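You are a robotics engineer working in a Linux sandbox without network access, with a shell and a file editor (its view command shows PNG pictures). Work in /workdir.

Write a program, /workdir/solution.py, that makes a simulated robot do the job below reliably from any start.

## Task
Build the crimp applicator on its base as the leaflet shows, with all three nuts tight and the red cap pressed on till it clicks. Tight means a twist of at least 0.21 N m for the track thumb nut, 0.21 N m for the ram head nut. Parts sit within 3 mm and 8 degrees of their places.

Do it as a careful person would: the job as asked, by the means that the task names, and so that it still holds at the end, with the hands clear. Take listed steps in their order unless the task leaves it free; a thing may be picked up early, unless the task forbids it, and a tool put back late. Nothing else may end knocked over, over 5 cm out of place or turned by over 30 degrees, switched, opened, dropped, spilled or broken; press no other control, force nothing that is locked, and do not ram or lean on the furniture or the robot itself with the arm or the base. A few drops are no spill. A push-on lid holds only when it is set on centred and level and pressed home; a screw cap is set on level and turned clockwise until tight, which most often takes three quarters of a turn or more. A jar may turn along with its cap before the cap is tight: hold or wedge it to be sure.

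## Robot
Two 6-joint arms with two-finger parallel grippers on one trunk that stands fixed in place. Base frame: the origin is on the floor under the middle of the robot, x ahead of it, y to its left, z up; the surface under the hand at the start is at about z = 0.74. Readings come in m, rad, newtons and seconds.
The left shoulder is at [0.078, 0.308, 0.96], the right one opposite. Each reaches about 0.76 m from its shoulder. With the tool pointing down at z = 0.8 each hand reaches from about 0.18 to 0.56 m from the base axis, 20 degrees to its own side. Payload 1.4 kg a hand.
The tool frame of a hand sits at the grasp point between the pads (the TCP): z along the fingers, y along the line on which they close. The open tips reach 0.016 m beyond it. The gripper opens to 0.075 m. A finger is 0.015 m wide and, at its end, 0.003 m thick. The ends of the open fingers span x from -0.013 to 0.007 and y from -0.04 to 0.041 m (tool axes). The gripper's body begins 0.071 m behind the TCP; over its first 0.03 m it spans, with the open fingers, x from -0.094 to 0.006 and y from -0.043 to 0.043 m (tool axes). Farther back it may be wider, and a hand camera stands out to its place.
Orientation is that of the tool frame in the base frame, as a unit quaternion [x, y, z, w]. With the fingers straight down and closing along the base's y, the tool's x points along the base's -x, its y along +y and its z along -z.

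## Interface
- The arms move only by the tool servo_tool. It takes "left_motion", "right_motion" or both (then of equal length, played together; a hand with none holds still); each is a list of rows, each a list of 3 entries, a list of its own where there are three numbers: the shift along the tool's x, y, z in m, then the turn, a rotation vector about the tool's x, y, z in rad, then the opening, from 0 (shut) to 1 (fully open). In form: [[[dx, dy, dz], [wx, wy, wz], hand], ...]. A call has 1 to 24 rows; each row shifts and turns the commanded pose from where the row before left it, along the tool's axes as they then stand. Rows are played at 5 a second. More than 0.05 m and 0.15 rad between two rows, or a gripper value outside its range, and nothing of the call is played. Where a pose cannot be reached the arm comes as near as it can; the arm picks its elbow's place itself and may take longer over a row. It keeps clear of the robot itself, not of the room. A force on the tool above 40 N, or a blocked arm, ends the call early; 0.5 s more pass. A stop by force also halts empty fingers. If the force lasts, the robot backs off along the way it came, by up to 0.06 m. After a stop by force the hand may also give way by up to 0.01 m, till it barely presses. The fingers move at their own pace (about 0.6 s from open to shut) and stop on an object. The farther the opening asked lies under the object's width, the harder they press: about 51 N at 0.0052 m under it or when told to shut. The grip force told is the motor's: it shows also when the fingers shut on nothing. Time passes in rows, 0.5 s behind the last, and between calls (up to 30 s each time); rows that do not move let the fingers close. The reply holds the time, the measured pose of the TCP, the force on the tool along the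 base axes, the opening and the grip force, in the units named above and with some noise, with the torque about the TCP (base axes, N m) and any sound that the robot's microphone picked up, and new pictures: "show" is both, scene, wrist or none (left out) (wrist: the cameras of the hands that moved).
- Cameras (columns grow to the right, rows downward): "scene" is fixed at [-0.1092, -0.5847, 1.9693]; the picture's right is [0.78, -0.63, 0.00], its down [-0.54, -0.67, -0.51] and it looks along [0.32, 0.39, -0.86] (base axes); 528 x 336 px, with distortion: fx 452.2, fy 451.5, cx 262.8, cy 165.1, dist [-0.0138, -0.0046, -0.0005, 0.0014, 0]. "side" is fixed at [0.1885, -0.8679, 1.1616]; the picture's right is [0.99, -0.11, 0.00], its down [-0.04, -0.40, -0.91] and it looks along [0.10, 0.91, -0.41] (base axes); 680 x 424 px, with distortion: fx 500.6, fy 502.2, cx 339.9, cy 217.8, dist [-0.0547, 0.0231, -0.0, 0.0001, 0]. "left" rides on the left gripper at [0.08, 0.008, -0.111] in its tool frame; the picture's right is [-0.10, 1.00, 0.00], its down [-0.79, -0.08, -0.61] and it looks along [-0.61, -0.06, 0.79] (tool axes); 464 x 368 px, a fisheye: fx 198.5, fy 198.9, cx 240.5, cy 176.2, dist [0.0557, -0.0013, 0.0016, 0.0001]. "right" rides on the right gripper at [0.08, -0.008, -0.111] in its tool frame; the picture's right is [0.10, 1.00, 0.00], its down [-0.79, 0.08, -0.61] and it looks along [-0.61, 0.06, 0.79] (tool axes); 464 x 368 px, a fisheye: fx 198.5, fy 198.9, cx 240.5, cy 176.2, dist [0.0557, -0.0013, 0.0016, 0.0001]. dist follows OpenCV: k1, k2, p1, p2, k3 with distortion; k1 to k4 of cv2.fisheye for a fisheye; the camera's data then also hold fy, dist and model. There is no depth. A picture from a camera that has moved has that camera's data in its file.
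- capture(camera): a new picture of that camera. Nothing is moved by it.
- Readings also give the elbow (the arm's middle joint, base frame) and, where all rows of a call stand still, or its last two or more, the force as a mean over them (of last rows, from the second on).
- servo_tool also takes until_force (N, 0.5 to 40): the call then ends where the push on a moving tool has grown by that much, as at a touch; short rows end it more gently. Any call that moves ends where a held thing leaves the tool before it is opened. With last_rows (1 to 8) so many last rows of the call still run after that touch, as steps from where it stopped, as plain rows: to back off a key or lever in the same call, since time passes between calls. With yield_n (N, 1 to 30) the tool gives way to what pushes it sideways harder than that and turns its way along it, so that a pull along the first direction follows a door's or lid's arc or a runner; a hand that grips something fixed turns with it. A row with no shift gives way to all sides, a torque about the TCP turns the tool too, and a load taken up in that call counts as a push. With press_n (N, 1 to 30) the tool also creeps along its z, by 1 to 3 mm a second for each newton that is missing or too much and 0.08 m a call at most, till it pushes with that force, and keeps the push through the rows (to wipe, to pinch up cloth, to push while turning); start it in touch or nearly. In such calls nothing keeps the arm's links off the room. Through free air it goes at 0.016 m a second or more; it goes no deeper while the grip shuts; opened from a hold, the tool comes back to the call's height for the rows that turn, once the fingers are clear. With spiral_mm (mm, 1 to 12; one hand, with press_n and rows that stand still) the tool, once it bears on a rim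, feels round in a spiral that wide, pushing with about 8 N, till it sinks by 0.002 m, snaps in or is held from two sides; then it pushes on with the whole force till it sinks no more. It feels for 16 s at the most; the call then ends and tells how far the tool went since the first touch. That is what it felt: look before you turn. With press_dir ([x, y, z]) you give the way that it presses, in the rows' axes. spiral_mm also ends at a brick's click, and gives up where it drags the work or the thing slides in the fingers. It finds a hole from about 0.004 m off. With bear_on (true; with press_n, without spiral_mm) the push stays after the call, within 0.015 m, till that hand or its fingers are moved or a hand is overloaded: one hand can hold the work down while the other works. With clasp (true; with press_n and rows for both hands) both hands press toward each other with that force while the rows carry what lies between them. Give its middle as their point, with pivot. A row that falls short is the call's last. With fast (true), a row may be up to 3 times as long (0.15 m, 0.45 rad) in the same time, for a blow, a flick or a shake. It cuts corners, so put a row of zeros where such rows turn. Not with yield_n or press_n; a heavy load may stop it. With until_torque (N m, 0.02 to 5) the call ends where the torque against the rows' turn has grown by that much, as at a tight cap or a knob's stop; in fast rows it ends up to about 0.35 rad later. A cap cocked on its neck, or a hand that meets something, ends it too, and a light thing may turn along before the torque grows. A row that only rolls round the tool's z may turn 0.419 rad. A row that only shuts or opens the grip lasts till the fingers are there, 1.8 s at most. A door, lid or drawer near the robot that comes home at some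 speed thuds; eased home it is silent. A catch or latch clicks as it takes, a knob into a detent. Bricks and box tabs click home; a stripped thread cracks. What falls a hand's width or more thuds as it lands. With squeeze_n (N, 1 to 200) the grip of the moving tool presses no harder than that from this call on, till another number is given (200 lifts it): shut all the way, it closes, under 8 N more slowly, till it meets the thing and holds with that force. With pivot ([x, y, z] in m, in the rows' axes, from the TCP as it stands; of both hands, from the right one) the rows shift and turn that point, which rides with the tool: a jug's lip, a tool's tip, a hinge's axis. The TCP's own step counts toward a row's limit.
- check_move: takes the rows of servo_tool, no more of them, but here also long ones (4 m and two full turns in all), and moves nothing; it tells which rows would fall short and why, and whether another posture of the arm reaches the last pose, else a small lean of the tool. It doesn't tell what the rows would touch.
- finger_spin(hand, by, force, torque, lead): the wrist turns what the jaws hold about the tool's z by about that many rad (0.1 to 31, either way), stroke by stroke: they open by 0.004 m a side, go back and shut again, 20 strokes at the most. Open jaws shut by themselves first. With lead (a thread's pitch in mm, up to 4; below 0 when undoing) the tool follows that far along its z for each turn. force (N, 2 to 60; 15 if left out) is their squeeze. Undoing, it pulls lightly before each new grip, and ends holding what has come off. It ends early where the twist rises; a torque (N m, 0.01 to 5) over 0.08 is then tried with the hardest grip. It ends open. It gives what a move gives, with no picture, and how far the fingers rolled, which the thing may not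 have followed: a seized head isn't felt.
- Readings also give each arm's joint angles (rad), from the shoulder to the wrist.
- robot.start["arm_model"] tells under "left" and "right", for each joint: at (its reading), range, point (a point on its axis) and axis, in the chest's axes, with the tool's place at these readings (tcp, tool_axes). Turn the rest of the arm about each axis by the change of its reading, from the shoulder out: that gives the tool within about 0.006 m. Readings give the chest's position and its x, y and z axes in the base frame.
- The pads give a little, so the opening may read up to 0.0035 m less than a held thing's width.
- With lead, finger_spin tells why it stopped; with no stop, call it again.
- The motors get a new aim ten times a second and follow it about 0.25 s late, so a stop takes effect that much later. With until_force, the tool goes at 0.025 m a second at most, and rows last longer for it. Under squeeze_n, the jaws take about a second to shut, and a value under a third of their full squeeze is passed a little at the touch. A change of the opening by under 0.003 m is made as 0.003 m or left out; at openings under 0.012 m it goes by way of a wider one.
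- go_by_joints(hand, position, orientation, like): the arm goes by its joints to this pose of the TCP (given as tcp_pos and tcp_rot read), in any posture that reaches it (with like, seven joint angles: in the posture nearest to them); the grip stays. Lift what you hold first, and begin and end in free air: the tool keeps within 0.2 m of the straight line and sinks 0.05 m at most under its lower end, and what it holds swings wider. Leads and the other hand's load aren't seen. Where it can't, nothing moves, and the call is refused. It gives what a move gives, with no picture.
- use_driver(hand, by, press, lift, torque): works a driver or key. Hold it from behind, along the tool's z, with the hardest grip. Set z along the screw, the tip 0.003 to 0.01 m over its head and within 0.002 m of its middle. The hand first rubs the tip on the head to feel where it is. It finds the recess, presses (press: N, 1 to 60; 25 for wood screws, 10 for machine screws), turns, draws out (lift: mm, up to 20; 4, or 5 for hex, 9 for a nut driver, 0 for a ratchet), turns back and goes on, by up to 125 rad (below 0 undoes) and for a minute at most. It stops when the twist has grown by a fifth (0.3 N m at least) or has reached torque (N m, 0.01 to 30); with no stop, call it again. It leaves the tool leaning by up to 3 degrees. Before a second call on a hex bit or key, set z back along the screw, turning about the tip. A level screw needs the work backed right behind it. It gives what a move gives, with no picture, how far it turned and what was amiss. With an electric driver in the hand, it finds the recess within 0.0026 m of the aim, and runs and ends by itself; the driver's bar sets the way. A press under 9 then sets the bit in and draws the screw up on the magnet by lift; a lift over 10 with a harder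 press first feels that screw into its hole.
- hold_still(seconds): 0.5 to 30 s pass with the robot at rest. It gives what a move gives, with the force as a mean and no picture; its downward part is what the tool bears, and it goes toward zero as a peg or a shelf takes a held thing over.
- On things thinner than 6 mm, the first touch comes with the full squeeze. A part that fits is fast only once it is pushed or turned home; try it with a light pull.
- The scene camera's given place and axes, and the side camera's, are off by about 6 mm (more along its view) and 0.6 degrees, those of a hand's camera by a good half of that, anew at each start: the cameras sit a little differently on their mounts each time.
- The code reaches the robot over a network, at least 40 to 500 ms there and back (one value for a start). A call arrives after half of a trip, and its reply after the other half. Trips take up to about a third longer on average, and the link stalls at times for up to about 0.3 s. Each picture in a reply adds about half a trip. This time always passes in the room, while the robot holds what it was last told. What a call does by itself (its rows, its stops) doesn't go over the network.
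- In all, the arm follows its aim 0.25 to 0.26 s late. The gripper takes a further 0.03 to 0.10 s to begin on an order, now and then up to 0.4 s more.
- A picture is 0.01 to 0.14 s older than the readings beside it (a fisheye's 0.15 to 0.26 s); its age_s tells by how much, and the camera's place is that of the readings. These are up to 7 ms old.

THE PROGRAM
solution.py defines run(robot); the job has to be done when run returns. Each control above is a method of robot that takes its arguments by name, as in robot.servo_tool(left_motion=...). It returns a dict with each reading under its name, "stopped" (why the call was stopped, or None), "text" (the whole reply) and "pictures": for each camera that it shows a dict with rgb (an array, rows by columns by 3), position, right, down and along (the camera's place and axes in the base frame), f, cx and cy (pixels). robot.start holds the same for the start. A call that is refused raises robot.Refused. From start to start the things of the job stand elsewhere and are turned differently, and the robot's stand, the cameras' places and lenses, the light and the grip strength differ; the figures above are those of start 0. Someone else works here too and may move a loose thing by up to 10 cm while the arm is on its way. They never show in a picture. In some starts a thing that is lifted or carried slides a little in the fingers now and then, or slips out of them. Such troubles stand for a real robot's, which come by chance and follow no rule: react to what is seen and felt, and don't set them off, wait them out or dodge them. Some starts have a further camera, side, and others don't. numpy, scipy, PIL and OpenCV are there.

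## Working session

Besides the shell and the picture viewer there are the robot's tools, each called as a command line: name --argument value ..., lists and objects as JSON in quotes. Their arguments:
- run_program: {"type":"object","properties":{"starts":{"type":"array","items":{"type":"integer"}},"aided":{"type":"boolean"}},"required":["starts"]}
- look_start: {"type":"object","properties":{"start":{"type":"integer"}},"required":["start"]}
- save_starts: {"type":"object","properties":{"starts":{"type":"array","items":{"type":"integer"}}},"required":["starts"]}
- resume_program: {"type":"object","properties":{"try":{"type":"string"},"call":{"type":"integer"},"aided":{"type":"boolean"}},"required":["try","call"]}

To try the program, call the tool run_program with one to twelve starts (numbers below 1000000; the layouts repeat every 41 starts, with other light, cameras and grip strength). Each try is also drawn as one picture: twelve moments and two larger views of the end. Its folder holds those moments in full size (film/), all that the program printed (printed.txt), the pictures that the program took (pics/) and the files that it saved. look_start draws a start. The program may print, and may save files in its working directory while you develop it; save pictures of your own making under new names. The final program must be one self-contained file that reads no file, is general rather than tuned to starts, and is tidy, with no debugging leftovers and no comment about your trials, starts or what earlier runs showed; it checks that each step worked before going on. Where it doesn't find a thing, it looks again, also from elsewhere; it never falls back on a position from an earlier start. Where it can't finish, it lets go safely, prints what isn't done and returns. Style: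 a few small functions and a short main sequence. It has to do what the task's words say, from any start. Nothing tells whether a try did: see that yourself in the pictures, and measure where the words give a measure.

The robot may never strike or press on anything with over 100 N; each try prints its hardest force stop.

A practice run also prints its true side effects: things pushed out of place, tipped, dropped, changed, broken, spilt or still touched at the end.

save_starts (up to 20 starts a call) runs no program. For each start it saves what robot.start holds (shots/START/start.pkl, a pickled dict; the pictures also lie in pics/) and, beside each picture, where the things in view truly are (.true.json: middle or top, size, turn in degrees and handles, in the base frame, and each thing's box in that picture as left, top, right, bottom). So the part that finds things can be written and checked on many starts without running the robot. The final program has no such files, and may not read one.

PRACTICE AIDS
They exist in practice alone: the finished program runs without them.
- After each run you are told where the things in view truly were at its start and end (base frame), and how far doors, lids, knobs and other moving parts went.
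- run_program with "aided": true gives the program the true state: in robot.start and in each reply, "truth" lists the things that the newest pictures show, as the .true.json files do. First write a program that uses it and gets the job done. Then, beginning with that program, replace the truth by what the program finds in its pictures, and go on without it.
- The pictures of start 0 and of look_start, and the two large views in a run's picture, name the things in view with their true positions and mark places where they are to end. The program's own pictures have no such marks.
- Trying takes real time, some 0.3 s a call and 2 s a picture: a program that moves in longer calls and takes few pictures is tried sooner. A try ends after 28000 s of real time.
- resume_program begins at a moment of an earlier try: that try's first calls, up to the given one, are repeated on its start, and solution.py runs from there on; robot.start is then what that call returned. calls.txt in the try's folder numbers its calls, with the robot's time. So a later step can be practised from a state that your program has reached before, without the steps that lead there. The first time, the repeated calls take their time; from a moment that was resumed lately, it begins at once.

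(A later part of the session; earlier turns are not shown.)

```bash
cd /workdir && cat src/i_planning.py src/j_looking.py
```

```text
# ---------------------------------------------------------------- choosing grasps, and where to set a part down between them

TILTS = np.arange(48) * 7.5 * DEG
# Where on the pads a part is pinched: x and the way up from the tip, in mm, and the cost.
PAD_SPOTS = ((0.5, 1.5, 1.6), (0.5, 3.5, 0.5), (0, 6, 0), (3.7, 2, 2.6))
BACK_OFF = np.array([0, 8, 18, 32]) * MM
TAKING_SLACK, LEAVING_SLACK = 10 * MM, 5 * MM
REGRASP_COST, LEAN_COST, SLOP_COST = 4.0, 0.7, 1.5


@lru_cache(None)
def grasps(kind):
    """The hand's poses on a part, their widths and costs; grasps that differ only in tilt follow each other."""
    hands, widths, costs = [], [], []
    for point, axis, width, own in kind.pinches:
        sides = [0] if len(kind.alike) > 1 and kind is not LEVER else [0, np.pi]
        for side, (x, depth, cost) in itertools.product(sides, PAD_SPOTS):
            frame = pose(np.array(point) * MM) @ turn("z", side + {"x": np.pi / 2, "y": 0}[axis]) @ FINGERS_DOWN
            poses = frame @ turn("y", TILTS) @ shift(-x * MM, 0, depth * MM - FINGER_TIP)
            cuts = clearance(hand_with_camera(round(width) + 8), poses, [(kind.shape, np.eye(4))]) < 2.4 * MM
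            hands.append(poses)
            widths.append(np.full(len(poses), width * MM))
            costs.append(np.where(cuts, np.inf, cost + own))
    return np.vstack(hands), np.concatenate(widths), np.concatenate(costs)


def posture_costs(arm, hands, lift):
    """How awkward it is for the arm to hold its hand like this, and higher by the lift; inf where it can't."""
    room = np.minimum(joint_room(arm.joints_for(hands)), joint_room(arm.joints_for(raised(hands, lift))) + 0.02)
    lean = np.arccos(np.clip(-hands[:, 2, 2], -1, 1))
    return np.where(room > 0.04, 0.1 / np.maximum(room, 0.04) + (lean / (35 * DEG)) ** 2, np.inf)


def squeeze_costs(hands, width, floor, things, lift):
    """How cramped it is for the hand to come and go there; inf where it does not fit."""
    shape = hand_with_camera(round(width / MM))
    costs = np.where(clearance(shape, hands, floor[1:], 4 * MM) > 0.7 * MM, 0.0, np.inf)
    beside = np.full(len(hands), 9 * MM)
    for moved in [hands @ shift(z=-way) for way in BACK_OFF] + [raised(hands, lift * share) for share in (0.3, 1)]:
        some = np.flatnonzero(np.isfinite(costs) & (beside > -1.5 * MM))
        beside[some] = np.minimum(beside[some], clearance(shape, moved[some], things, 9 * MM))
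    return np.where(beside > -1.5 * MM, costs + ((9 * MM - beside) / (4 * MM)) ** 2.5, np.inf)


def above(level, kind, at, slack):
    """For each grasp and each of the part's like poses: whether the hand points down and stays over the level."""
    holds, widths, own = grasps(kind)
    hands = at @ kind.alike @ holds[:, None]
    fine = np.isfinite(own)[:, None] & (hands[..., 2, 2] < -0.2)
    for width in np.unique(widths):
        some = fine & (widths == width)[:, None]
        heights = hands[some][:, 2, :3] @ hand_with_camera(round((width + slack) / MM)).vertices.T
        fine[some] = heights.min(1) + hands[some][:, 2, 3] > level + 0.7 * MM
    return fine


class Station:
    """A pose of a part, and what it costs each arm to hold it there by each grasp in each of its like poses."""

    def __init__(self, bench, kind, at, things, slack, lift, fine=None):
        self.bench, self.kind, self.at, self.things, self.slack, self.lift = bench, kind, at, things, slack, lift
        self.rows = np.argwhere(above(TABLE_Z, kind, at, slack) if fine is None else fine)
        self.hands = at @ kind.alike[self.rows[:, 1]] @ grasps(kind)[0][self.rows[:, 0]]
        self.postures = np.array([posture_costs(arm, self.hands, lift) for arm in bench.arms])
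        self.squeezes, self.checked = np.zeros(len(self.rows)), np.zeros(len(grasps(kind)[0]), bool)
        self.update()

    def update(self):
        self.costs = np.full((2, len(self.checked), len(self.kind.alike)), np.inf, np.float32)
        self.costs[:, self.rows[:, 0], self.rows[:, 1]] = self.postures + self.squeezes
        self.least = self.costs.min(2)

    def check(self, grasp):
        """Adds what the things round about cost to this grasp and its neighbours in tilt. Tells if that was news."""
        if self.checked[grasp]:
            return False
        family = np.arange(len(self.checked)) // 12 == grasp // 12
        some = family[self.rows[:, 0]] & np.isfinite(self.postures).any(0)
        width = grasps(self.kind)[1][grasp] + self.slack
        self.squeezes[some] = squeeze_costs(self.hands[some], width, self.bench.floor(), self.things, self.lift)
        self.checked |= family
        self.update()
        return True

    def best(self):
        """The least cost of holding the part here, with the arm and the grasp that have it."""
        while True:
            costs = self.least + grasps(self.kind)[2]
            arm, grasp = np.unravel_index(costs.argmin(), costs.shape)
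            if np.isinf(costs.min()) or not self.check(grasp):
                return costs.min(), arm, grasp

    def hand(self, arm, grasp):
        return self.at @ self.kind.alike[self.costs[arm, grasp].argmin()] @ grasps(self.kind)[0][grasp]


def free_spots(bench, part):
    """Level places with room round them: the best in the middle, on the left and on the right."""
    front = bench.first_base[0, 3] - 0.21
    spots = np.array([(x, y, TABLE_Z) for x in np.arange(front + 0.05, 0.5, 0.015) for y in np.arange(-0.42, 0.43, 0.015)])
    size = norm(np.ptp(part.shape.bounds, axis=0)) / 2
    level = np.ones(len(spots), bool)
    for board, at in bench.floor()[1:]:
        outside = (np.abs(carry(inverse(at), spots)[:, :2]) - board.bounds[1, :2]).max(1)
        spots[outside < 0, 2] += BOARD_TOP * MM
        level &= np.abs(outside) > size + 12 * MM
    probes = np.vstack([carry(at, shape.probes) for shape, at in bench.things(part)[1:]])
    room = cKDTree(probes[probes[:, 2] < TABLE_Z + 0.08, :2]).query(spots[:, :2])[0] - size
    spots, room = spots[level & (room > 12 * MM)], room[level & (room > 12 * MM)]
    wishes = [(0.33, 0.0), (0.38, 0.23), (0.38, -0.23), (0.46, 0.33), (0.46, -0.33)]
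    best = {(0.4 * norm(spots[:, :2] - wish) - np.minimum(room, 0.06)).argmin() for wish in wishes if len(spots)}
    return spots[sorted(best)]


def stopovers(bench, part):
    """The poses in which the part may be set down."""
    kind, things, stations = part.kind, bench.things(part), []
    for rest in kind.rests:
        level = abs(rest[2, 2]) > 0.9
        if kind.is_round and not level and len(kind.alike) > len(ROUND):
            continue
        yaws = ROUND[:1] if kind.is_round and level else ROUND[:12] if level and kind.alike is HALVES else ROUND
        fine = above(0, kind, kind.resting(np.zeros(3), rest), TAKING_SLACK)
        for spot, yaw in itertools.product(free_spots(bench, part), yaws):
            stations.append(Station(bench, kind, kind.resting(spot, yaw @ rest), things, TAKING_SLACK, 30 * MM, fine))
    return stations


@dataclass
class Move:
    """An arm takes a part by the hold and brings it to its seat with a spin, or else to a stopover."""
    arm: Arm
    hold: np.ndarray
    width: float
    spin: np.ndarray = None
    stopover: np.ndarray = None


def cheapest_chain(stations, own, direct):
    """The cheapest legs from the first station to the second, and their cost.

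    A leg is (from, to, arm, grasp on taking, grasp on leaving). The two grasps differ where the part is let go
    of while it leans a little, to settle by itself.
    """
    least, slop = np.array([station.least for station in stations]), stations[0].kind.slop
    numbers, slops = np.arange(len(own)), np.arange(-slop, slop + 1)
    neighbours = numbers - numbers % len(TILTS) + (numbers + slops[:, None]) % len(TILTS)
    leavings = least[..., neighbours] + SLOP_COST * np.abs(slops)[:, None] + REGRASP_COST
    leavings[1] = np.where(slops[:, None] == 0, least[1][:, None], np.inf)
    to_go, legs, best_leavings = np.full(len(stations), np.inf), {}, leavings.min(2)
    to_go[1] = 0
    for first in [False] * 3 * (len(stations) > 2) + [True]:
        arrivals = best_leavings + to_go[:, None, None]
        arrivals[:1 + (first and not direct)] = np.inf
        totals = least + arrivals.min(0) + own
        for start in np.flatnonzero((totals.min((1, 2)) < to_go - 1e-6) & ((np.arange(len(stations)) == 0) == first)):
            arm, grasp = divmod(totals[start].argmin(), len(own))
            end = arrivals[:, arm, grasp].argmin()
            legs[start] = start, end, arm, grasp, neighbours[leavings[end, arm, :, grasp].argmin(), grasp]
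            to_go[start] = totals[start, arm, grasp]
    chain = [legs[0]] if 0 in legs else []
    while chain and chain[-1][1] != 1:
        chain.append(legs[chain[-1][1]])
    return chain, to_go[0]


def first_station(bench, part, things):
    """The station where the part lies. One that leans too much for the fingers is taken as if it leaned less."""
    middle, twist, options = pose(part.centre), gap(levelled(bench, part.kind, part.at), part.at)[3:], []
    for share in (0,) if part.level else (0, 0.3, 0.6, 0.9):
        at = nudged(middle, share * np.r_[0, 0, 1.5 * MM, twist]) @ inverse(middle) @ part.at
        station = Station(bench, part.kind, at, things, TAKING_SLACK, bench.lift(part))
        options.append((station.best()[0] + 12 * share, share, station))
    return min(options, key=lambda option: option[0])[1:]


def checked_chain(bench, part, stations, own, direct):
    """The cheapest chain whose grasps have room; stopovers are added to the stations when they may pay."""
    while True:
        chain, cost = cheapest_chain(stations, own, direct)
        if any([stations[start].check(taking) | stations[end].check(leaving) for start, end, _, taking, leaving in chain]):
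            continue
        if len(stations) > 2 or cost < REGRASP_COST + 3 or not (more := stopovers(bench, part)):
            return chain, cost
        stations += more


def plan(bench, part, step, whim=0):
    """The first move of the best way to get the part to its place; the more whim, the likelier another way."""
    kind, things = part.kind, bench.things(part)
    _, widths, own = grasps(kind)
    own = own + whim * np.repeat(bench.dice.uniform(size=len(own) // 4), 4)
    part.at = kind.squared(part.at)
    share, first = first_station(bench, part, things)
    stations, seat, best = [first, None], raised(bench.base @ step.seat, 2 * MM), (np.inf, None)
    for angle, lean in zip(step.leans, step.leanings):
        if best[0] > angle * LEAN_COST + 3:
            stations[1] = Station(bench, kind, seat @ lean, things, LEAVING_SLACK, step.descent)
            chain, cost = checked_chain(bench, part, stations, own, not share)
            if cost + angle * LEAN_COST < best[0]:
                note("plan", kind.name, "share %.1f lean %d" % (share, angle), "%.1f" % cost, [(bench.arms[a].side, g // 192, g // 48 % 4, (g % 48 * 7.5 + 180) % 360 - 180, h - g, stations[e].at[:3, 3].round(2).tolist(), stations[e].at[2, :3].round(1).tolist()) for _, e, a, g, h in np.array(chain).tolist()])
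                _, end, arm, taking, leaving = chain[0]
                hold = inverse(part.at) @ first.hand(arm, taking)
                move, there = Move(bench.arms[arm], hold, widths[taking]), stations[end].hand(arm, leaving) @ inverse(hold)
                if end == 1:
                    move.spin = inverse(seat) @ there
                else:
                    move.stopover = raised(there, kind.lowest(stations[end].at) - kind.lowest(there))
                best = cost + angle * LEAN_COST, move
    if best[1] is None:
        raise Trouble(f"no grasp takes the {kind.name} to its place")
    return best[1]


def handiest(bench, arm, poses, slack, lift):
    """The number of the pose to which the arm can best bring the part as it holds it, or None."""
    hands = poses @ inverse(arm.load.in_hand)
    costs = posture_costs(arm, hands, lift)
    costs[carry(hands, hand_with_camera(round((arm.width + slack) / MM)).vertices)[..., 2].min(1) < TABLE_Z - MM] = np.inf
    some = np.argsort(costs)[:min(np.isfinite(costs).sum(), 60)]
    costs = costs[some] + squeeze_costs(hands[some], arm.width + slack, bench.floor()[:1], bench.things(), lift)
    return some[costs.argmin()] if np.isfinite(costs).any() else None


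# ---------------------------------------------------------------- taking a closer look

@lru_cache(None)
def lookouts(sign):
    """Many poses of the hand over the table, from which to choose where to look from."""
    low, high = (0.2, -0.62, 0.79, -2.6, -1.4, -0.4), (0.64, 0.62, 1.0, 2.6, 0.4, 0.4)
    x, y, z, yaw, pitch, roll = np.random.default_rng(0).uniform(low, high, (200000, 6)).T
    hands = shift(x, y, z) @ turn("z", yaw) @ turn("y", pitch) @ turn("x", roll) @ FINGERS_DOWN
    hands = hands[joint_room(backward(sign, hands)) > 0.1]
    rooms = [clearance(hand_with_camera(75), batch, [(TABLE, shift(z=TABLE_Z)), (TRUNK, np.eye(4))], 0.03)
             for batch in np.array_split(hands, 40)]
    return hands[np.concatenate(rooms) >= 0.03]


def vantage(arm, bench, target, eyes=(), without=None, size=15 * MM):
    """A posture from which the camera sees the target from near by, and from another side than the given eyes."""
    hands, other = lookouts(arm.sign), bench.other(arm)
    wrists, other_wrist = (poses[..., 1, :] @ inverse(WRIST_TO_TCP)[:, 3] for poses in (hands, other.hand))
    rays = target - hands[:, :3] @ arm.mount[:, 3]
    ahead = np.sum(unit(rays) * (hands[:, :3, :3] @ arm.mount[:3, 2]), 1)
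    costs = norm(rays) / 0.03 + 3 * (1 - ahead) + 3 * norm(hands[:, :3, 3] - arm.hand[:3, 3])
    costs += 0.3 * (3 - np.sum(hands[:, :3, :3] * arm.hand[:3, :3], (1, 2))) + 8 * np.maximum(unit(rays)[:, 2] + 0.5, 0)
    for eye in eyes:
        costs += 6 * np.cos(angle_between(rays, target - eye)) ** 2
    order = np.flatnonzero((ahead > 0.6) & (arm.sign * (other_wrist - wrists) > 0.12))
    order = order[np.argsort(costs[order])]
    points = target + size * np.array([(0, 0, 0), (0.8, 0, 0.5), (-0.8, 0, 0.5), (0, 0.8, 0.5), (0, -0.8, 0.5)])
    obstacles, screens = bench.obstacles(arm), placed_planes(bench.things(without) + other.body()[:1])
    found = []
    for batch in np.split(order[:6000], range(150, min(len(order), 6000), 150)):
        batch = batch[arm.would_see(hands[batch], points).all(1)]
        for things in (obstacles[-3:], obstacles[:-3]):
            batch = batch[clearance(hand_with_camera(75), hands[batch], things, 0.028) >= 0.028]
        found += [(costs[i] + 10 * hidden(target - rays[i], points, screens).mean(), i) for i in batch]
        if len(found) > 60 or (found and len(batch) and min(found)[0] <= costs[batch[-1]]):
            break
    for _, i in sorted(found):
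        if joint_room(arm.joints_for(hands[i])) > 0.02:
            return arm.joints_for(hands[i])
    raise Trouble(f"the {arm.side} camera can't get a view")


def look_at(arm, bench, target, eyes=(), without=None, size=15 * MM):
    arm.travel(vantage(arm, bench, target, eyes, without, size), bench.obstacles(arm), OPENING)
    return arm.look()


def survey_postures(arm, bench, count, views):
    """Postures high over this arm's half of the table, from which the camera best sees what the views have not."""
    xs, ys = np.meshgrid(np.arange(-0.24, 0.16, 0.022), np.arange(-0.03, 0.5 if views else 0.46, 0.022))
    points = carry(bench.first_base, np.c_[xs.ravel(), -arm.sign * ys.ravel(), np.full(xs.size, 0.012)])
    screens = placed_planes([thing for thing in bench.things()[3:] if np.ptp(thing[0].bounds, axis=0)[2] > 0.03])
    hands = lookouts(arm.sign)
    cameras = hands @ arm.mount
    keep = (cameras[:, 2, 2] < -0.7) & (cameras[:, 2, 3] < TABLE_Z + 0.27) & (arm.sign * hands[:, 1, 3] < 0.03)
    keep[keep] = carry(hands[keep], hand_with_camera(75).vertices)[..., 2].min(1) > TABLE_Z + 0.135
    hands = bench.dice.permutation(hands[keep])[:400]
    hands = hands[clearance(hand_with_camera(75), hands, bench.obstacles(arm), 0.02) >= 0.02]
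    hands = hands[joint_room(arm.joints_for(hands)) > 0.03]
    hands = np.concatenate([[view.at @ inverse(arm.mount) for view in views], hands]) if views else hands
    eyes = (hands @ arm.mount)[:, :3, 3]
    shown = np.array([arm.would_see(hand[None], points)[0] & ~hidden(eye, points, screens, -4 * MM) for hand, eye in zip(hands, eyes)])
    worth = shown * np.minimum((0.2 / norm(points - eyes[:, None])) ** 3, 0.5)
    unseen, chosen = np.ones(len(points)), []
    for number in range(len(views) + count):
        chosen.append(number if number < len(views) else (worth @ unseen ** 2).argmax())
        unseen *= 1 - worth[chosen[-1]]
        worth = worth * np.minimum(norm(eyes - eyes[chosen[-1]]) / 0.1, 1)[:, None] if number >= len(views) else worth
    return shortest_tour(arm.joints, list(arm.joints_for(hands[chosen[len(views):]])))


def look_round(bench, arm, count, views):
    """Adds pictures of this arm's half of the table to the views."""
    bench.call_on(arm)
    for number, joints in enumerate(survey_postures(arm, bench, count, views)):
        arm.travel(joints, bench.obstacles(arm) + [(CLUTTER, bench.first_base)] * (number > 0), OPENING)
        views.append(arm.look())


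def survey(bench):
    """Finds the boards and all loose parts afresh, and looks again for those that are not clearly seen."""
    sides = [], []
    for side, board in enumerate((LEFT_BOARD, RACK)):
        look_round(bench, bench.arms[side], 7, sides[side])
        found = find_board(sides[side], board, bench.boards[side], bench.applicator())
        note("board", found.support, mmdeg(gap(found.at, bench.boards[side])))
        bench.boards[side] = found.at if found.support > 0.15 else bench.boards[side]
    tall = [part for part in bench.loose if part.kind in (GUARD, WIRE_CRIMPER, INSULATION_CRIMPER)]
    for part in bench.loose:
        part.at, part.merit = bench.boards[1] @ HOMES[part.kind] if part in tall else part.at, 0
    locate(bench, sum(sides, []), tall, 0.02)
    locate(bench, sum(sides, []), [part for part in bench.loose if part.merit < 0.4], 0.34)
    note_parts(bench)
    doubtful = [part for part in bench.loose if part.merit < 0.45 or bench.times_missed(part.kind, part.at)]
    if doubtful:
        for side in (1, 0):
            look_round(bench, bench.arms[side], 4, sides[side])
        locate(bench, sum(sides, []), doubtful, 0.6)
        note_parts(bench, doubtful)
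    bench.stale = False


def levelled(bench, kind, at):
    """The nearest pose in which the part lies in one of its ways on the table, a board or the base's plate."""
    ups = products(kind.rests, kind.alike)[:, 2, :3] @ at[:3, :3].T
    up, middle = ups[ups[:, 2].argmax()], pose(kind.centre(at))
    flat = nudged(middle, np.r_[0, 0, 0, unit(np.cross(up, UP)) * angle_between(up, UP)]) @ inverse(middle) @ at
    return raised(flat, TABLE_Z + floor_heights(bench, kind.centre(flat)[None])[0] - kind.lowest(flat))


def recognise(bench, part, views):
    """The fit that the close views bear out best among the part's ways to lie, and whether it is level in that one."""
    kind, choices = part.kind, []
    for merit, _, guess in hypotheses(bench, views, [part], 20 * MM, 2)[:4] + [(0.8 * part.merit, kind, part.at)]:
        if bench.at_home(kind, guess):
            ways = [(guess, spread((2, 2, 0.5), 1.5), True)]
        else:
            ways = [(levelled(bench, kind, guess), spread((3, 3, 0.5), (0.4, 0.4, 8)), True), (guess, spread(3, 8), False)]
        for at, doubt, level in ways:
            found = fit(kind.shape, at, views, doubt, bench.things(part), WIDE, view_error=SURVEY_ERROR)
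            points = carry(found.at, kind.shape.filling)
            sunk = np.mean(points[:, 2] < TABLE_Z + floor_heights(bench, points) - 2.5 * MM) > 0.06
            likelihood = 0.6 if sunk else 1 if level else 0.85
            choices.append((likelihood * found.support * found.count / (found.count + 10) + 0.25 * merit, found, level))
    note("  choices", [(round(float(c[0]), 2), round(float(c[1].support), 2), "L" if c[2] else "f", int(np.arccos(np.clip(c[1].at[2, 2], -1, 1)) / DEG)) for c in sorted(choices, key=lambda c: -c[0])[:5]])
    return max(choices, key=lambda choice: choice[0])[1:]


def examine(bench, part, attempt):
    """Looks at the part from near by and from two sides, to learn just how it lies."""
    arm, views = bench.arms[int(part.centre[1] < bench.base[1, 3])], []
    bench.call_on(arm)
    for _ in range(2):
        views.append(look_at(arm, bench, part.centre, [view.eye for view in views], part, min(part.kind.size / 2, 0.035)))
    found, level = recognise(bench, part, views)
    moved = norm(part.kind.centre(found.at) - part.centre)
    side = bench.arms.index(arm)
    board = fit((LEFT_BOARD, RACK)[side], bench.boards[side], views, spread((2, 2, 0.1), (0.05, 0.05, 0.7)), bench.applicator() + bench.lying(), view_error=SURVEY_ERROR)
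    note("  examined", part.kind.name, "%.2f" % found.support, found.count, "moved %.1f" % (moved / MM), level, "board %.2f" % board.support, board.count, truth_note(bench, arm, part.kind, found.at))
    for view in views:
        show(view, part.shape, found.at)
    if found.support < 0.3 - 0.02 * attempt:
        bench.misses.append((part.kind, part.centre))
        raise Surprise(f"the {part.kind.name} is not where it was")
    part.at, part.level = raised(found.at, max(TABLE_Z - part.kind.lowest(found.at), 0)), level
    if moved > 12 * MM and not attempt:
        raise Surprise(f"the {part.kind.name} has moved")
```

```bash
cd /workdir && cat src/l_handling.py src/m_mounting.py
```

```text
# ---------------------------------------------------------------- taking parts and setting them down

STAND_OFF = 32 * MM


def close_error(kind, across):
    """How far off a close view may be; the smaller the part, the less its size tells of its distance."""
    return spread((across, across, 0.07 / kind.size), across / 3)


def fit_held(arm, view, others, swing=1.0):
    """Measures where the held part is in the hand; it may have slid or swung between the pads."""
    part, pads, error = arm.load, arm.hand @ shift(z=FINGER_TIP - 4 * MM), close_error(arm.load.kind, 0.15)
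    at, swing = arm.hand @ part.in_hand, max(swing, 1 if part.kind.size < 0.065 else 3)
    steps = swayed(at, pads, spread((1.5, 0.4, 0.7), (0.7, swing, 0.7)))
    found = best_fit(part.shape, at, [view], steps, others, 3, error)
    if found.support < 0.42:
        slid = best_fit(part.shape, at, [view], swayed(at, pads, spread((4, 0.5, 3), (1, 7, 1.5))), others, 16, error)
        note("  slid?", round(found.support, 2), round(slid.support, 2), mmdeg(gap(inverse(arm.hand) @ slid.at, part.in_hand)))
        found = slid if slid.support > 1.25 * found.support + 0.02 else found
    note("  held", round(found.support, 2), found.count, mmdeg(gap(inverse(arm.hand) @ found.at, part.in_hand)))
    part.in_hand = inverse(arm.hand) @ found.at
    return found


def stand_off(bench, arm, hand, width):
    """Brings the hand to where it can go straight on to the pose, and returns the camera's view from there."""
    bench.call_on(arm)
    joints = arm.joints_for(hand @ shift(z=-STAND_OFF))
    joints = joints if joint_room(joints) > 0 else arm.joints_for(raised(hand, 0.03))
    roomy = (wide for wide in (0.045, 0.032) if wide > width and arm.bulk(joints[None], bench.things(), wide)[0] > 7 * MM)
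    arm.travel(joints, bench.obstacles(arm), next(roomy, width))
    return arm.look()


def pinch(arm, goal, width):
    """From the stand-off: goes to the pose and shuts the fingers on something of that width."""
    try:
        arm.glide(goal @ shift(z=-0.022), grip=(width + TAKING_SLACK) / OPENING, rest=1)
        for number in range(3):
            arm.glide(goal, pace=5 * MM, rest=1 + (number == 0))
            miss = gap(inverse(goal) @ arm.hand, np.eye(4))
            note("   reach", mmdeg(miss), arm.force)
            if norm(miss[:3] * [1, 0.6, 1]) < 1.7 * MM:
                break
        arm.open_to(0, rest=1)
        note("  shut", mmdeg(gap(inverse(goal) @ arm.hand, np.eye(4))), "width %.1f of %.1f" % (arm.width / MM, width / MM))
        if not -3.5 * MM < arm.width - width < 2 * MM:
            raise Trouble("the fingers missed their hold")
    except Trouble:
        withdraw(arm, max(width + TAKING_SLACK, arm.width + 4 * MM))
        raise


def take(bench, part, move, attempt):
    arm, lift = move.arm, bench.lift(part)
    view = stand_off(bench, arm, part.at @ move.hold, move.width + TAKING_SLACK)
    doubt = spread((2, 2, 1), (0.3, 0.3, 2)) if part.level else spread((2, 2, 1.2), 2.5)
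    found = best_fit(part.shape, part.at, [view], swayed(part.at, pose(part.centre), doubt), bench.things(part), 6, close_error(part.kind, 0.3))
    note("  hover", round(found.support, 2), found.count, mmdeg(gap(found.at, part.at)))
    show(view, part.shape, found.at)
    if found.support < 0.24 - 0.04 * attempt:
        raise Trouble(f"the {part.kind.name} is not under the hand")
    goal = found.at @ move.hold
    pinch(arm, goal, move.width)
    part.in_hand = nudged(np.eye(4), gap(inverse(arm.hand) @ goal, np.eye(4)) * [1, 0, 1, 0, 1, 0]) @ inverse(move.hold)
    bench.loose.remove(part)
    arm.load = part
    view = arm.look()
    fit_held(arm, view, bench.things(), 1 if part.level else 4)
    show(view, part.shape, arm.hand @ part.in_hand)
    start = arm.hand
    arm.glide(raised(start, lift + 6 * MM), pace=8 * MM, free=False, rest=1)
    note("  lifted", mmdeg(gap(arm.hand, start)), arm.force, "w %.1f" % (arm.width / MM))


def withdraw(arm, width):
    """Opens the fingers to the width and draws them back."""
    for _ in range(3):
        if arm.width < min(width, OPENING) - 2.5 * MM:
            arm.open_to(width, rest=1)
    arm.load = None
    try:
        path = arm.straight(arm.hand, arm.hand @ shift(z=-STAND_OFF), 8 * MM)
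    except Trouble:
        path = arm.between(arm.joints, arm.exits(arm.joints)[0], 8 * MM)
    arm.follow(path, free=False, rest=0)


def let_go(arm, slack):
    """Eases off, opens the fingers by the slack and draws them back."""
    width = arm.width + 1 * MM + slack
    arm.send([arm.joints + arm.droop] * 2, [arm.grip, width / OPENING], rest=0)
    arm.read(arm.reply)
    withdraw(arm, width)


def set_down(bench, arm, at):
    part = arm.load
    part.at = at
    arm.travel(arm.joints_for(raised(at, bench.lift(part)) @ inverse(part.in_hand)), bench.obstacles(arm))
    view = arm.look()
    fit_held(arm, view, [])
    show(view, part.shape, arm.hand @ part.in_hand)
    goal = at @ inverse(part.in_hand)
    arm.glide(goal, pace=4 * MM, free=False, rest=0)
    arm.bear(arm.joints_for(goal), -2.0 * UP)
    note("  set down", mmdeg(gap(arm.hand, goal)), arm.force)
    part.at = pose(gap(arm.hand, goal)[:3] * [1, 1, 0]) @ at
    bench.loose.append(part)
    let_go(arm, TAKING_SLACK)


def set_aside(bench, arm):
    """Puts the held part on a free spot, or else back where it was."""
    part = arm.load
    poses = products(pose(free_spots(bench, part)), ROUND, part.kind.resting(np.zeros(3), np.array(part.kind.rests)), part.kind.alike[::2])
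    best = handiest(bench, arm, poses, TAKING_SLACK, 30 * MM) if len(poses) else None
    set_down(bench, arm, part.at if best is None else poses[best])


# ---------------------------------------------------------------- setting a held part on its pins or in its slot

CATCH, SCATTER = 1.1 * MM, 0.8 * MM
WIND_UP = FRICTION * np.array([-2.5, -2.5, -0.5, 1, 1, 0])[:, None]


class Mounting:
    """A held part on its way into its place. Heights are those of its underside over the table, in mm."""

    def __init__(self, bench, arm, step, spin):
        self.bench, self.arm, self.step, self.spin, self.part = bench, arm, step, spin, arm.load
        self.base, self.belief = bench.base, np.ones(700)

    def hand_for(self, height, offset=(0, 0, 0)):
        over = shift(offset[0], offset[1], (height - self.step.place[2]) * MM) @ self.step.seat @ turn("z", offset[2])
        return self.base @ over @ self.spin @ inverse(self.part.in_hand)

    @property
    def pose(self):
        return inverse(self.base @ self.step.seat) @ self.arm.hand @ self.part.in_hand @ inverse(self.spin)

    @property
    def height(self):
        return self.pose[2, 3] / MM + self.step.place[2]

    @property
    def offset(self):
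        return np.r_[self.pose[:2, 3], heading(self.pose)]

    def measure(self):
        """Finds the base and the held part in one picture, so that the arm's own errors drop out."""
        arm, view = self.arm, self.arm.look()
        self.base = self.bench.see_base(view)
        others = [(shape, self.base @ inverse(self.bench.base) @ at) for shape, at in self.bench.applicator()]
        if self.step.entry >= RAM_TOP:
            seat = self.base @ RAM_STEP.seat
            found = fit(RAM.shape, seat, [view], spread((0.4, 0.4, 0.3), (0.5, 0.5, 1.3)), [each for each in others if each[0] is not RAM.shape])
            note("  ram", round(found.support, 2), found.count, mmdeg(gap(found.at, seat)))
            self.base = found.at @ inverse(RAM_STEP.seat) if found.support > 0.3 else self.base
        fit_held(arm, view, others)
        show(view, self.part.shape, arm.hand @ self.part.in_hand, [(BASE, self.base)])
        held_truth(arm, self.base)

    def peck(self, offset, force=4.0):
        """Brings every joint to its angle from the same side, then lowers the part by the shoulder alone."""
        arm, goal = self.arm, self.hand_for(self.step.entry, offset)
        joints = arm.joints_for(goal)
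        joints = arm.joints_for(goal @ inverse(arm.hand_at(joints, 1.0)) @ arm.hand_at(joints))
        aim = arm.aim_for(joints)
        lower = aim + SHOULDER * (FRICTION[1] + np.array([-0.5, 0, 0.4])[:, None] * DEG)
        press = lower[-1] + arm.strain(joints, -force * UP)
        if not arm.send([*(aim - 0.7 * DEG * SHOULDER + WIND_UP), *lower, press], rest=1):
            raise Trouble("the part met something hard")
        arm.pass_through(joints - DEG)
        arm.read(arm.reply)

    def is_in(self):
        """Whether the part has sunk in. Where the arm's give could deceive, the camera decides."""
        depth, base = self.step.entry - self.height, self.base
        if 2 < depth < 6.5:
            self.measure()
            depth, self.base = self.step.entry - self.height + 3.7, base
            note("  depth by camera %.1f" % (depth - 3.7))
        return depth >= 6.5

    def enter(self):
        """Pecks where the hole is likeliest to be, given the pecks that failed, till the part sinks in."""
        span = 0 if self.part.kind.is_round else self.step.span * MM
        ray = self.base[:3, :3].T @ (self.arm.hand @ self.arm.mount)[:3, 2]
        rng = np.random.default_rng(0)
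        errors = np.vstack([np.diag([0.6 * MM, 0.6 * MM, 0.6 * DEG * (span > 0)]), 1.3 * MM * ray * [1, 1, 0]])
        holes = rng.normal(size=(len(self.belief), 4)) @ errors * rng.choice([1, 1, 2.2], (len(self.belief), 1))

        def chance(aims, blur):
            apart = aims[..., None, :] - holes
            miss = np.hypot(np.abs(apart[..., 0]) + np.abs(apart[..., 2]) * span, apart[..., 1])
            return 0.9 / (1 + np.exp(np.minimum((miss - CATCH) / blur, 50)))

        self.belief, drift = np.sqrt(self.belief), np.zeros(3)
        for count in range(1, 9):
            aim = holes[(chance(holes, 0.6 * SCATTER) @ self.belief).argmax()]
            self.peck(aim - drift)
            note("  peck aim", aim / (MM, MM, DEG), "got", self.offset / (MM, MM, DEG), "h %.1f" % (self.height - self.step.entry), "F", self.arm.force)
            if self.is_in() or self.height > self.step.entry + 6:
                return self.height < self.step.entry and norm(self.offset[:2]) < 7 * MM
            miss = self.offset - aim
            drift += miss * (0.8 if norm(miss[:2]) > 3 * MM else 1 / (count + 1))
            self.belief *= 1 - chance(self.offset, 0.25 * MM)
        return False

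    def lower(self):
        """Takes the part down to its seat, shaking it past what it catches on."""
        arm, seat, offset = self.arm, self.step.place[2], self.offset
        for attempt in range(3):
            path = arm.straight(self.hand_for(self.height, offset), self.hand_for(max(seat, self.height - 8 * attempt) if attempt else seat, offset), 4 * MM)
            if attempt == 0:
                arm.follow(path, free=False, rest=0)
            arm.bear(path[-1], -(4.0 + 2 * attempt) * UP, shake=attempt)
            note("  lower", self.offset / (MM, MM, DEG), "h %.1f" % (self.height - seat), "F", arm.force)
            if self.height < seat + 2.5:
                return

    def press_home(self):
        """Pushes ever harder till the part is heard to snap on."""
        for force in (5, 8, 11, 15, 19, 24):
            if "snap" not in self.arm.heard:
                self.arm.bear(self.arm.joints_for(self.hand_for(self.step.place[2], self.offset)), -force * UP)
                note("  press", force, self.offset / (MM, MM, DEG), "h %.1f" % (self.height - self.step.place[2]), "F", self.arm.force)
        if "snap" not in self.arm.heard:
            raise Trouble(f"the {self.part.kind.name} does not click")

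    def come_over(self):
        """Brings the part over its place, by way of a look from above all that stands on the base."""
        arm, hover = self.arm, self.step.entry + HOVER
        rise = max(carry(at, shape.vertices)[:, 2].max() for shape, at in self.bench.applicator()) - TABLE_Z - hover * MM
        self.bench.call_on(arm)
        if rise > 0:
            arm.travel(arm.exits(arm.joints_for(self.hand_for(hover)))[int(rise > 0.02)], self.bench.obstacles(arm))
            self.measure()
        arm.travel(arm.joints_for(self.hand_for(hover)), self.bench.obstacles(arm))

    def go_up(self):
        with contextlib.suppress(Trouble):
            self.arm.glide(raised(self.arm.hand, (self.step.entry + HOVER - self.height) * MM), pace=5 * MM, free=False)

    def run(self):
        """Puts the part in and lets go of it. Tells whether it was felt to reach its seat."""
        self.arm.heard = ""
        self.come_over()
        try:
            for attempt in range(3):
                if attempt:
                    self.go_up()
                    self.arm.glide(self.hand_for(self.step.entry + HOVER), pace=5 * MM)
                self.measure()
                if self.enter():
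                    break
            else:
                raise Trouble(f"the {self.part.kind.name} does not go in")
            if self.part.kind is CAP:
                self.press_home()
            elif self.part.kind not in NUTS:
                with contextlib.suppress(Trouble):
                    self.lower()
        except Trouble:
            self.go_up()
            raise
        felt_home = self.height < self.step.place[2] + 3
        self.bench.seated.append(self.step)
        let_go(self.arm, LEAVING_SLACK)
        return felt_home


def seat_fits(bench, step, view):
    """The part's fits in the view: in its seat, and at steps higher up on its pins or in its slot."""
    base = bench.see_base(view)
    seat, others = base @ step.seat, [(shape, base @ inverse(bench.base) @ at) for shape, at in bench.applicator(step)]
    fits = [fit(step.kind.shape, raised(seat, height * MM), [view], spread((0.4, 0.4, 0.8), (1.5, 1.5, 1.5)), others, (3, 2, 2, 1.5, 1.5))
            for height in (0, *np.arange(5, step.entry - step.place[2] + 4, 2.5))]
    note("  seat", fits[0].count, mmdeg(gap(fits[0].at, seat)), np.array([each.support for each in fits]))
    show(view, step.kind.shape, fits[0].at)
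    return fits


def check_seat(bench, arm, step, felt_home):
    """Makes sure by the camera that the part sits in its place; if it does not, it counts as loose again."""
    centre, views, fits = step.kind.centre(bench.base @ step.seat), [], []
    for number in range(3):
        views.append(look_at(arm, bench, centre, [view.eye for view in views], step) if number else arm.look())
        with contextlib.suppress(Surprise):
            fits.append(seat_fits(bench, step, views[-1]))
            low, *highs = np.mean([[each.support for each in row] for row in fits], 0)
            if low > (max(0.25, max(highs) - 0.08) if felt_home else max(0.3, *highs)):
                return
    if not fits:
        raise Surprise("the base is not where it was")
    caught = max(highs) > max(low + (0.15 if felt_home else 0.05), 0.28)
    if caught or max(row[0].support for row in fits) < 0.16:
        bench.seated.remove(step)
        bench.loose.append(Part(step.kind, fits[-1][1 + np.argmax(highs)].at, float(caught), level=False))
        raise (Trouble if caught else Surprise)(f"the {step.kind.name} is not in its seat")
```

```bash
cd /workdir && cat src/n_screwing.py src/p_job.py dev/main.py dev/devtools.py build.py dev/ls.py
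```

```text
# ---------------------------------------------------------------- screwing a nut down

SNUG, TIGHT = 0.18, 0.36
THREAD_TURNS, PITCH = 6.2, 1 * MM
STROKE_SLACK = 11 * MM


def widest_stroke(bench, step):
    """The arm, the hold and the two ends of the widest turn that a hand can give the seated nut."""
    station = Station(bench, step.kind, bench.base @ step.seat, bench.things(step), STROKE_SLACK, 10 * MM)
    holds, _, own = grasps(step.kind)
    choices, best = np.flatnonzero(np.arange(len(own)) // len(TILTS) == 1), (np.inf,)
    for grasp in choices:
        station.check(grasp)
    for side, grasp, first, count in itertools.product((0, 1), choices, range(len(ROUND)), range(2, 15)):
        if np.isfinite(station.costs[side, grasp, first]):
            cost = 40 / (count - 1) + station.costs[side, grasp, (first + np.arange(count)) % len(ROUND)].max() / 3
            if cost < best[0]:
                best = cost, bench.arms[side], holds[grasp], first * 15 * DEG, (first + count - 1) * 15 * DEG
    if len(best) == 1:
        raise Trouble(f"no hand can turn the {step.kind.name}")
    return best[1:]


def screw(bench, step):
    """Turns the nut down stroke by stroke till it twice withstands the twist for tight. Returns the arm that did it."""
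    arm, hold, low, high = widest_stroke(bench, step)
    note("screw", arm.side, low / DEG, high / DEG, "tilt", np.arccos(-hold[2, 2]) / DEG)
    width = grasps(step.kind)[1][0]
    wide = (width + STROKE_SLACK) / OPENING
    view = stand_off(bench, arm, bench.base @ step.seat @ turn("z", high) @ hold, width + STROKE_SLACK)
    seat = bench.see_base(view) @ step.seat
    show(view, step.kind.shape, seat)
    turns, stops, now = 0.0, 0, high

    def hands(angles):
        return raised(seat, 0.6 * PITCH * max(THREAD_TURNS - 1 - turns, 0) * (stops == 0)) @ turn("z", angles) @ hold

    def arc(start, end, pace, force=0.0):
        path = arm.joints_for(hands(np.linspace(start, end, int(abs(end - start) / pace) + 2)))
        return path[1:] + arm.droop + FRICTION * np.sign(np.diff(path, axis=0)) + [arm.strain(joints, -force * UP) for joints in path[1:]]

    arm.glide(hands(high), pace=6 * MM, grip=wide)
    try:
        while stops < 3 and turns < THREAD_TURNS + 3:
            back = arc(now, high, 0.4)
            arm.send([backward(arm.sign, arm.aim), *back, back[-1], back[-1]], [wide] * (len(back) + 2) + [0], 0, fast=True)
            arm.read(arm.reply)
            gripped = arm.width
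            if abs(arm.width - width) > 4 * MM:
                raise Trouble(f"the {step.kind.name} is not between the fingers")
            if stops:
                played = arm.send(arc(high, max(low, high - 1.2), 0.06, 2), rest=0, until_torque=TIGHT)
            else:
                played = arm.send(arc(high, low, 0.4, 2), rest=0, fast=True, until_torque=SNUG)
            arm.read(arm.reply)
            now = (low + high) / 2 + heading(inverse(seat @ turn("z", (low + high) / 2)) @ arm.hand @ inverse(hold))
            turns += (high - now) / (2 * np.pi)
            stops = 0 if played else stops + ("torque" in arm.stop)
            note("   stroke %.0f total %.2f" % ((high - now) / DEG, turns), stops, (inverse(seat) @ arm.hand @ inverse(hold))[:3, 3] / MM, "w %.1f" % (gripped / MM), arm.force)
    finally:
        withdraw(arm, width + STROKE_SLACK)
    if stops < 3:
        raise Trouble(f"the {step.kind.name} does not come tight")
    return arm


# ---------------------------------------------------------------- the job

ATTEMPTS = 8


def fetch(bench, step, attempt):
    """Takes the step's part, setting it down and taking it anew as needed. Returns the arm and the part's spin."""
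    for _ in range(6):
        parts = sorted((part for part in bench.loose if part.kind is step.kind and part.merit), key=lambda part: -part.merit)
        if not parts:
            raise Surprise(f"the {step.kind.name} is not to be seen")
        part = parts[attempt // 2 % len(parts)]
        examine(bench, part, attempt)
        move = plan(bench, part, step, whim=attempt // 2)
        take(bench, part, move, attempt)
        if move.stopover is None:
            return move.arm, move.spin
        set_down(bench, move.arm, move.stopover)
    raise Trouble(f"the {step.kind.name} does not come to lie as it should")


def notice_drops(bench):
    for arm in bench.arms:
        if arm.load and arm.width < 2 * MM:
            arm.load.at, arm.load.merit, bench.stale = on_table(arm.hand), 0, True
            bench.loose.append(arm.load)
            arm.load = None


def put_in(bench, step, attempt):
    """Brings the step's part into its place from wherever it is. Returns the arm, and whether it felt the seat."""
    arm = next((arm for arm in bench.arms if arm.load), None)
    if arm:
        if bench.stale:
            bench.find_base(arm)
            fit_held(arm, arm.look(), [], swing=5)
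        for spins in step.leanings[:, None] @ step.kind.alike:
            best = handiest(bench, arm, raised(bench.base @ step.seat, 2 * MM) @ spins, LEAVING_SLACK, step.descent)
            if best is not None and attempt % 3:
                return arm, Mounting(bench, arm, step, spins[best]).run()
        set_aside(bench, arm)
    if bench.stale:
        bench.find_base(bench.arms[0])
        survey(bench)
    arm, spin = fetch(bench, step, attempt)
    return arm, Mounting(bench, arm, step, spin).run()


def carry_out(bench, step):
    """Does one line of the leaflet, and tries again after whatever goes wrong."""
    for attempt in range(ATTEMPTS):
        note("STEP", STEPS.index(step), step.kind.name, "attempt", attempt)
        try:
            if step not in bench.seated:
                arm, felt_home = put_in(bench, step, attempt)
            else:
                arm, felt_home = bench.arms[step.place[1] < 0], False
                bench.find_base(arm)
            if step.kind in NUTS:
                arm, felt_home = screw(bench, step), True
            return check_seat(bench, arm, step, felt_home)
        except Trouble as trouble:
            note("TROUBLE", trouble)
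            print(f"{step.kind.name}: {trouble}")
            bench.stale |= isinstance(trouble, Surprise)
            notice_drops(bench)
    raise Trouble(f"gave up on the {step.kind.name}")


def leave(bench):
    """Puts down what a hand still holds and takes both hands clear."""
    for arm in bench.arms:
        with contextlib.suppress(Trouble):
            if arm.load:
                set_aside(bench, arm)
        with contextlib.suppress(Trouble):
            park(arm, bench.obstacles(arm))


def run(robot):
    robot = Counted(robot)
    pickle.dump(robot.start.get("truth"), open("truth.pkl", "wb"))
    arms = [Arm(robot, "left"), Arm(robot, "right")]
    bench = Bench(arms, calibrate(arms))
    checkpoint("start", bench)
    work(bench)


def work(bench, last=20):
    try:
        for number, step in enumerate(STEPS[:last]):
            if step not in bench.seated:
                carry_out(bench, step)
                checkpoint(str(number), bench)
        print("done")
    except Trouble as trouble:
        print("NOT DONE", trouble)
    leave(bench)
    note("END")


import pickle, time, os, sys
np.set_printoptions(precision=2, suppress=True, linewidth=220)
T0 = time.time()
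NOTE_FILE, LIMIT = [None], [1900]


def note(*words, **kw):
    if NOTE_FILE[0] is None:
        NOTE_FILE[0] = open("log.txt", "w") if "runs" in os.getcwd() else sys.stdout
    print("%4d" % (time.time() - T0), *words, file=NOTE_FILE[0], flush=True, **kw)


def save(name, rgb):
    cv2.imwrite(name, np.ascontiguousarray(np.clip(rgb, 0, 255).astype(np.uint8)[..., ::-1]))


def tiles(ims, c):
    ims = list(ims)
    while len(ims) % c:
        ims.append(ims[0] * 0)
    return np.vstack([np.hstack(ims[i:i + c]) for i in range(0, len(ims), c)])


def closeup(view, centre, half, things=(), n=400, gamma=0.75, others=()):
    d = unit(np.asarray(centre) - view.eye)
    u = unit(np.cross(d, UP if abs(d[2]) < 0.98 else (1, 0, 0))); v = np.cross(d, u)
    g = np.linspace(-half, half, n)
    m = view.project(centre + g[None, :, None] * u + g[:, None, None] * v).astype(np.float32)
    im = cv2.remap(view.image, m, None, cv2.INTER_CUBIC)
    im = (255 * (np.clip(im, 0, 255) / 255) ** gamma).astype(np.uint8)
    for k, (shape, at) in enumerate(things):
        P = carry(at, view.visible(shape, at, [t for j, t in enumerate(things) if j != k] + list(others))[0]) - view.eye
        P = P[P @ d > 0.01]
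        P = P / (P @ d)[:, None] * norm(centre - view.eye)
        for q in (np.c_[P @ u, P @ v] + half) / (2 * half) * (n - 1):
            if np.abs(q).max() < 2000:
                cv2.circle(im, (int(q[0] * 16), int(q[1] * 16)), 13, ((0, 255, 0), (255, 0, 255), (0, 255, 255))[k % 3], -1, cv2.LINE_AA, 4)
    return im


class Counted:
    def __init__(self, robot, first=0):
        self.robot, self.calls, self.start, self.Refused, self.pics = robot, first, robot.start, robot.Refused, None

    def __getattr__(self, name):
        if name.startswith("__"):
        def call(**kw):
            self.calls += 1
            if time.time() - T0 > LIMIT[0] or os.path.exists("/workdir/STOP"):
                raise SystemExit("time limit")
            return getattr(self.robot, name)(**kw)
        return call


def checkpoint(name, bench):
    robot = bench.arms[0].robot
    state = dict(calls=robot.calls, pics=getattr(robot, "pics", None) or {s: robot.start["pictures"][s] for s in ("left", "right")}, arms=[{k: v for k, v in a.__dict__.items() if k not in ("robot", "reply", "load", "sight")} for a in bench.arms],
                 base=bench.base, first_base=bench.first_base, boards=bench.boards, loose=[(p.kind.name, p.at, p.merit) for p in bench.loose],
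                 seated=[STEPS.index(s) for s in bench.seated], stale=bench.stale)
    if state["pics"]["left"]["rgb"].size > 10:
        state["pics"] = {s: dict(p, rgb=np.zeros_like(p["rgb"])[:1, :1], shape=p["rgb"].shape) for s, p in state["pics"].items()}
    pickle.dump(state, open(f"cp_{name}.pkl", "wb"))
    note("CHECKPOINT", name, robot.calls)


def restore(robot, path):
    state = pickle.load(open(path, "rb")) if isinstance(path, str) else path
    robot = Counted(robot, state["calls"])
    robot.pics = state.get("pics") or {s: pickle.load(open("/workdir/shots/37/start.pkl", "rb"))["pictures"][s] for s in ("left", "right")}
    arms = []
    for d in state["arms"]:
        a = Arm.__new__(Arm); a.heard = ""; a.__dict__.update(d, robot=robot, load=None, reply=robot.start); arms.append(a)
        pic = robot.pics[a.side]
        a.sight = View(dict(pic, rgb=np.zeros(pic.get("shape", pic["rgb"].shape), np.uint8)), a.told_mount)
    bench = Bench(arms, state["first_base"])
    kinds = {s.kind.name: s.kind for s in STEPS}
    bench.base, bench.boards, bench.stale = state["base"], state["boards"], state.get("stale", False)
    bench.loose = [Part(kinds[n], at, *(rest or [1.0])) for n, at, *rest in state["loose"]]
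    bench.seated = [STEPS[i] for i in state["seated"]]
    return bench


def note_parts(bench, parts=None):
    note("parts", " | ".join("%s %.2f %s t%.0f" % (p.kind.name, p.merit, str((carry(inverse(bench.first_base), p.centre)[:2] / MM).round().astype(int).tolist()).replace(" ", ""),
                                                    np.arccos(np.clip(p.at[2, 2], -1, 1)) / DEG) for p in parts or bench.loose))


def truth_note(bench, arm, kind, at):
    same = [t for t in getattr(arm, "truth", None) or [] if kind.name.split()[-1] in t["name"] and kind.name.split()[0] in t["name"]]
    if not same:
        return ""
    t = min(same, key=lambda t: norm(np.array(t["centre"]) - kind.centre(at)))
    return "TRUTH d %s tilt %s/%.0f" % (((kind.centre(at) - t["centre"]) / MM).round(1), t.get("tilt"), np.arccos(np.clip(at[2, 2], -1, 1)) / DEG)


def mmdeg(step):
    return np.r_[step[:3] / MM, step[3:] / DEG]


IMS = []


def show(view, shape, at, more=(), half=None):
    half = half or max(0.03, 0.6 * norm(np.ptp(shape.bounds, axis=0)))
    IMS.append(closeup(view, carry(at, shape.bounds.mean(0)), half, [(shape, at), *more], 240))
    if "runs" in os.getcwd():
        save("sheet%d.png" % ((len(IMS) - 1) // 24), tiles(IMS[(len(IMS) - 1) // 24 * 24:], 6))


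def record(arm, reply):
    arm.truth = reply.get("truth")
    if "runs" in os.getcwd() and hasattr(arm.robot, "calls"):
        picture = dict(reply["pictures"][arm.side])
        picture["rgb"] = cv2.imencode(".png", picture["rgb"])[1]
        with open("views.pkl", "ab") as f:
            pickle.dump(dict(call=arm.robot.calls, side=arm.side, picture=picture, at=arm.hand @ arm.mount, hand=arm.hand, width=arm.width, truth=reply.get("truth"),
                             load=arm.load and (arm.load.kind.name, arm.load.in_hand)), f)


def recorded(run):
    out = []
    with open(f"/workdir/runs/{run}/views.pkl", "rb") as f:
        while True:
            try:
                d = pickle.load(f)
            except EOFError:
                return out
            d["picture"]["rgb"] = cv2.imdecode(d["picture"]["rgb"], 1)
            out.append(d)


def as_view(d):
    return View(d["picture"], d["at"], [(hand_shape(round(d["width"] / MM)), d["hand"])])


def held_truth(arm, base):
    truth, kind = getattr(arm, "truth", None) or [], arm.load.kind
    tb = [t for t in truth if "base" in t["name"]]
    same = [t for t in truth if kind.name.split()[-1] in t["name"] and kind.name.split()[0] in t["name"]]
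    if tb and same:
        tb = shift(*tb[0]["centre"][:2], TABLE_Z) @ turn("z", (tb[0]["yaw"] + 90) * DEG)
        mine = kind.centre(inverse(base) @ arm.hand @ arm.load.in_hand)
        note("  TRUE error", min((mine - carry(inverse(tb), np.array(t["centre"])) for t in same), key=norm) / MM)
import sys,glob
parts=sorted(glob.glob('/workdir/src/[a-y]_*.py'))
text=''.join(open(p).read() for p in parts)
main=sys.argv[1] if len(sys.argv)>1 else None
dev=open('/workdir/dev/devtools.py').read()
open('/workdir/dev/core.py','w').write(text+dev)
if main: open('/workdir/solution.py','w').write(text+dev+open(main).read())
import sys,re,glob
# short summary of a run's log
for d in sorted(glob.glob('/workdir/runs/%s*'%sys.argv[1])):
    print('=====',d.split('/')[-1])
    out=[];cur=None
    for l in open(d+'/log.txt'):
        t,_,r=l.strip().partition(' ')
        r=r.strip()
        if r.startswith('STEP'):
            if cur: print(cur)
            w=r.split(); cur='%s %s.%s %s:'%(t,w[1],w[-1],' '.join(w[2:-2]))
        elif cur is None:
            if r.startswith(('outlier','TROUBLE')): print(t,r)
        elif r.startswith('examined'): cur+=' ex%s'%re.search(r' (\d\.\d\d) ',r).group(1)[1:]
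        elif r.startswith('plan'): cur+=' pl%s[%s]'%(re.search(r' (\d+\.\d) \[',r).group(1),''.join(x[0].upper() for x in re.findall(r"'(left|right)'",r)))
        elif r.startswith('hover'): cur+=' hv%s'%r.split()[1][1:]
        elif r.startswith('held'): cur+=' h%s'%r.split()[1][1:]
        elif r.startswith('depth by'): cur+=' d'+r.split()[-1]
        elif r.startswith('TRUE'): cur+=' E%.0f'%max(abs(float(x)) for x in r[r.index('[')+1:-1].split()[:2])
        elif r.startswith('peck'): cur+=' p'
        elif r.startswith('lower'): cur+=' L%s'%re.search(r'h (-?\d+\.\d)',r).group(1)
        elif r.startswith('press'): cur+=' P%s'%r.split()[1]
        elif r.startswith('stroke'): cur=re.sub(r' S[\d.]+/\d+$','',cur)+' S%s/%s'%(r.split()[3],r.split()[4])
        elif r.startswith('seat'): 
            v=[float(x) for x in r[r.rindex('[')+1:r.rindex(']')].split()]; cur+=' s%.2f/%.2f'%(v[0],max(v[1:]))
        elif r.startswith('TROUBLE'): cur+=' !!'+r[8:]
        elif r.startswith('stopped') and 'torque' not in r: cur+=' <'+r[9:60]+'>'
        elif r.startswith("['heard"): cur+=' '+r[9:30]
        elif r.startswith('set down'): cur+=' DOWN'
        elif r.startswith('not at rest'): cur+=' ~'
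        elif r.startswith('board'): cur+=' B%.2f'%float(r.split()[1])
        elif r.startswith('END'): cur+='\n'+t+' END'
    print(cur)
```

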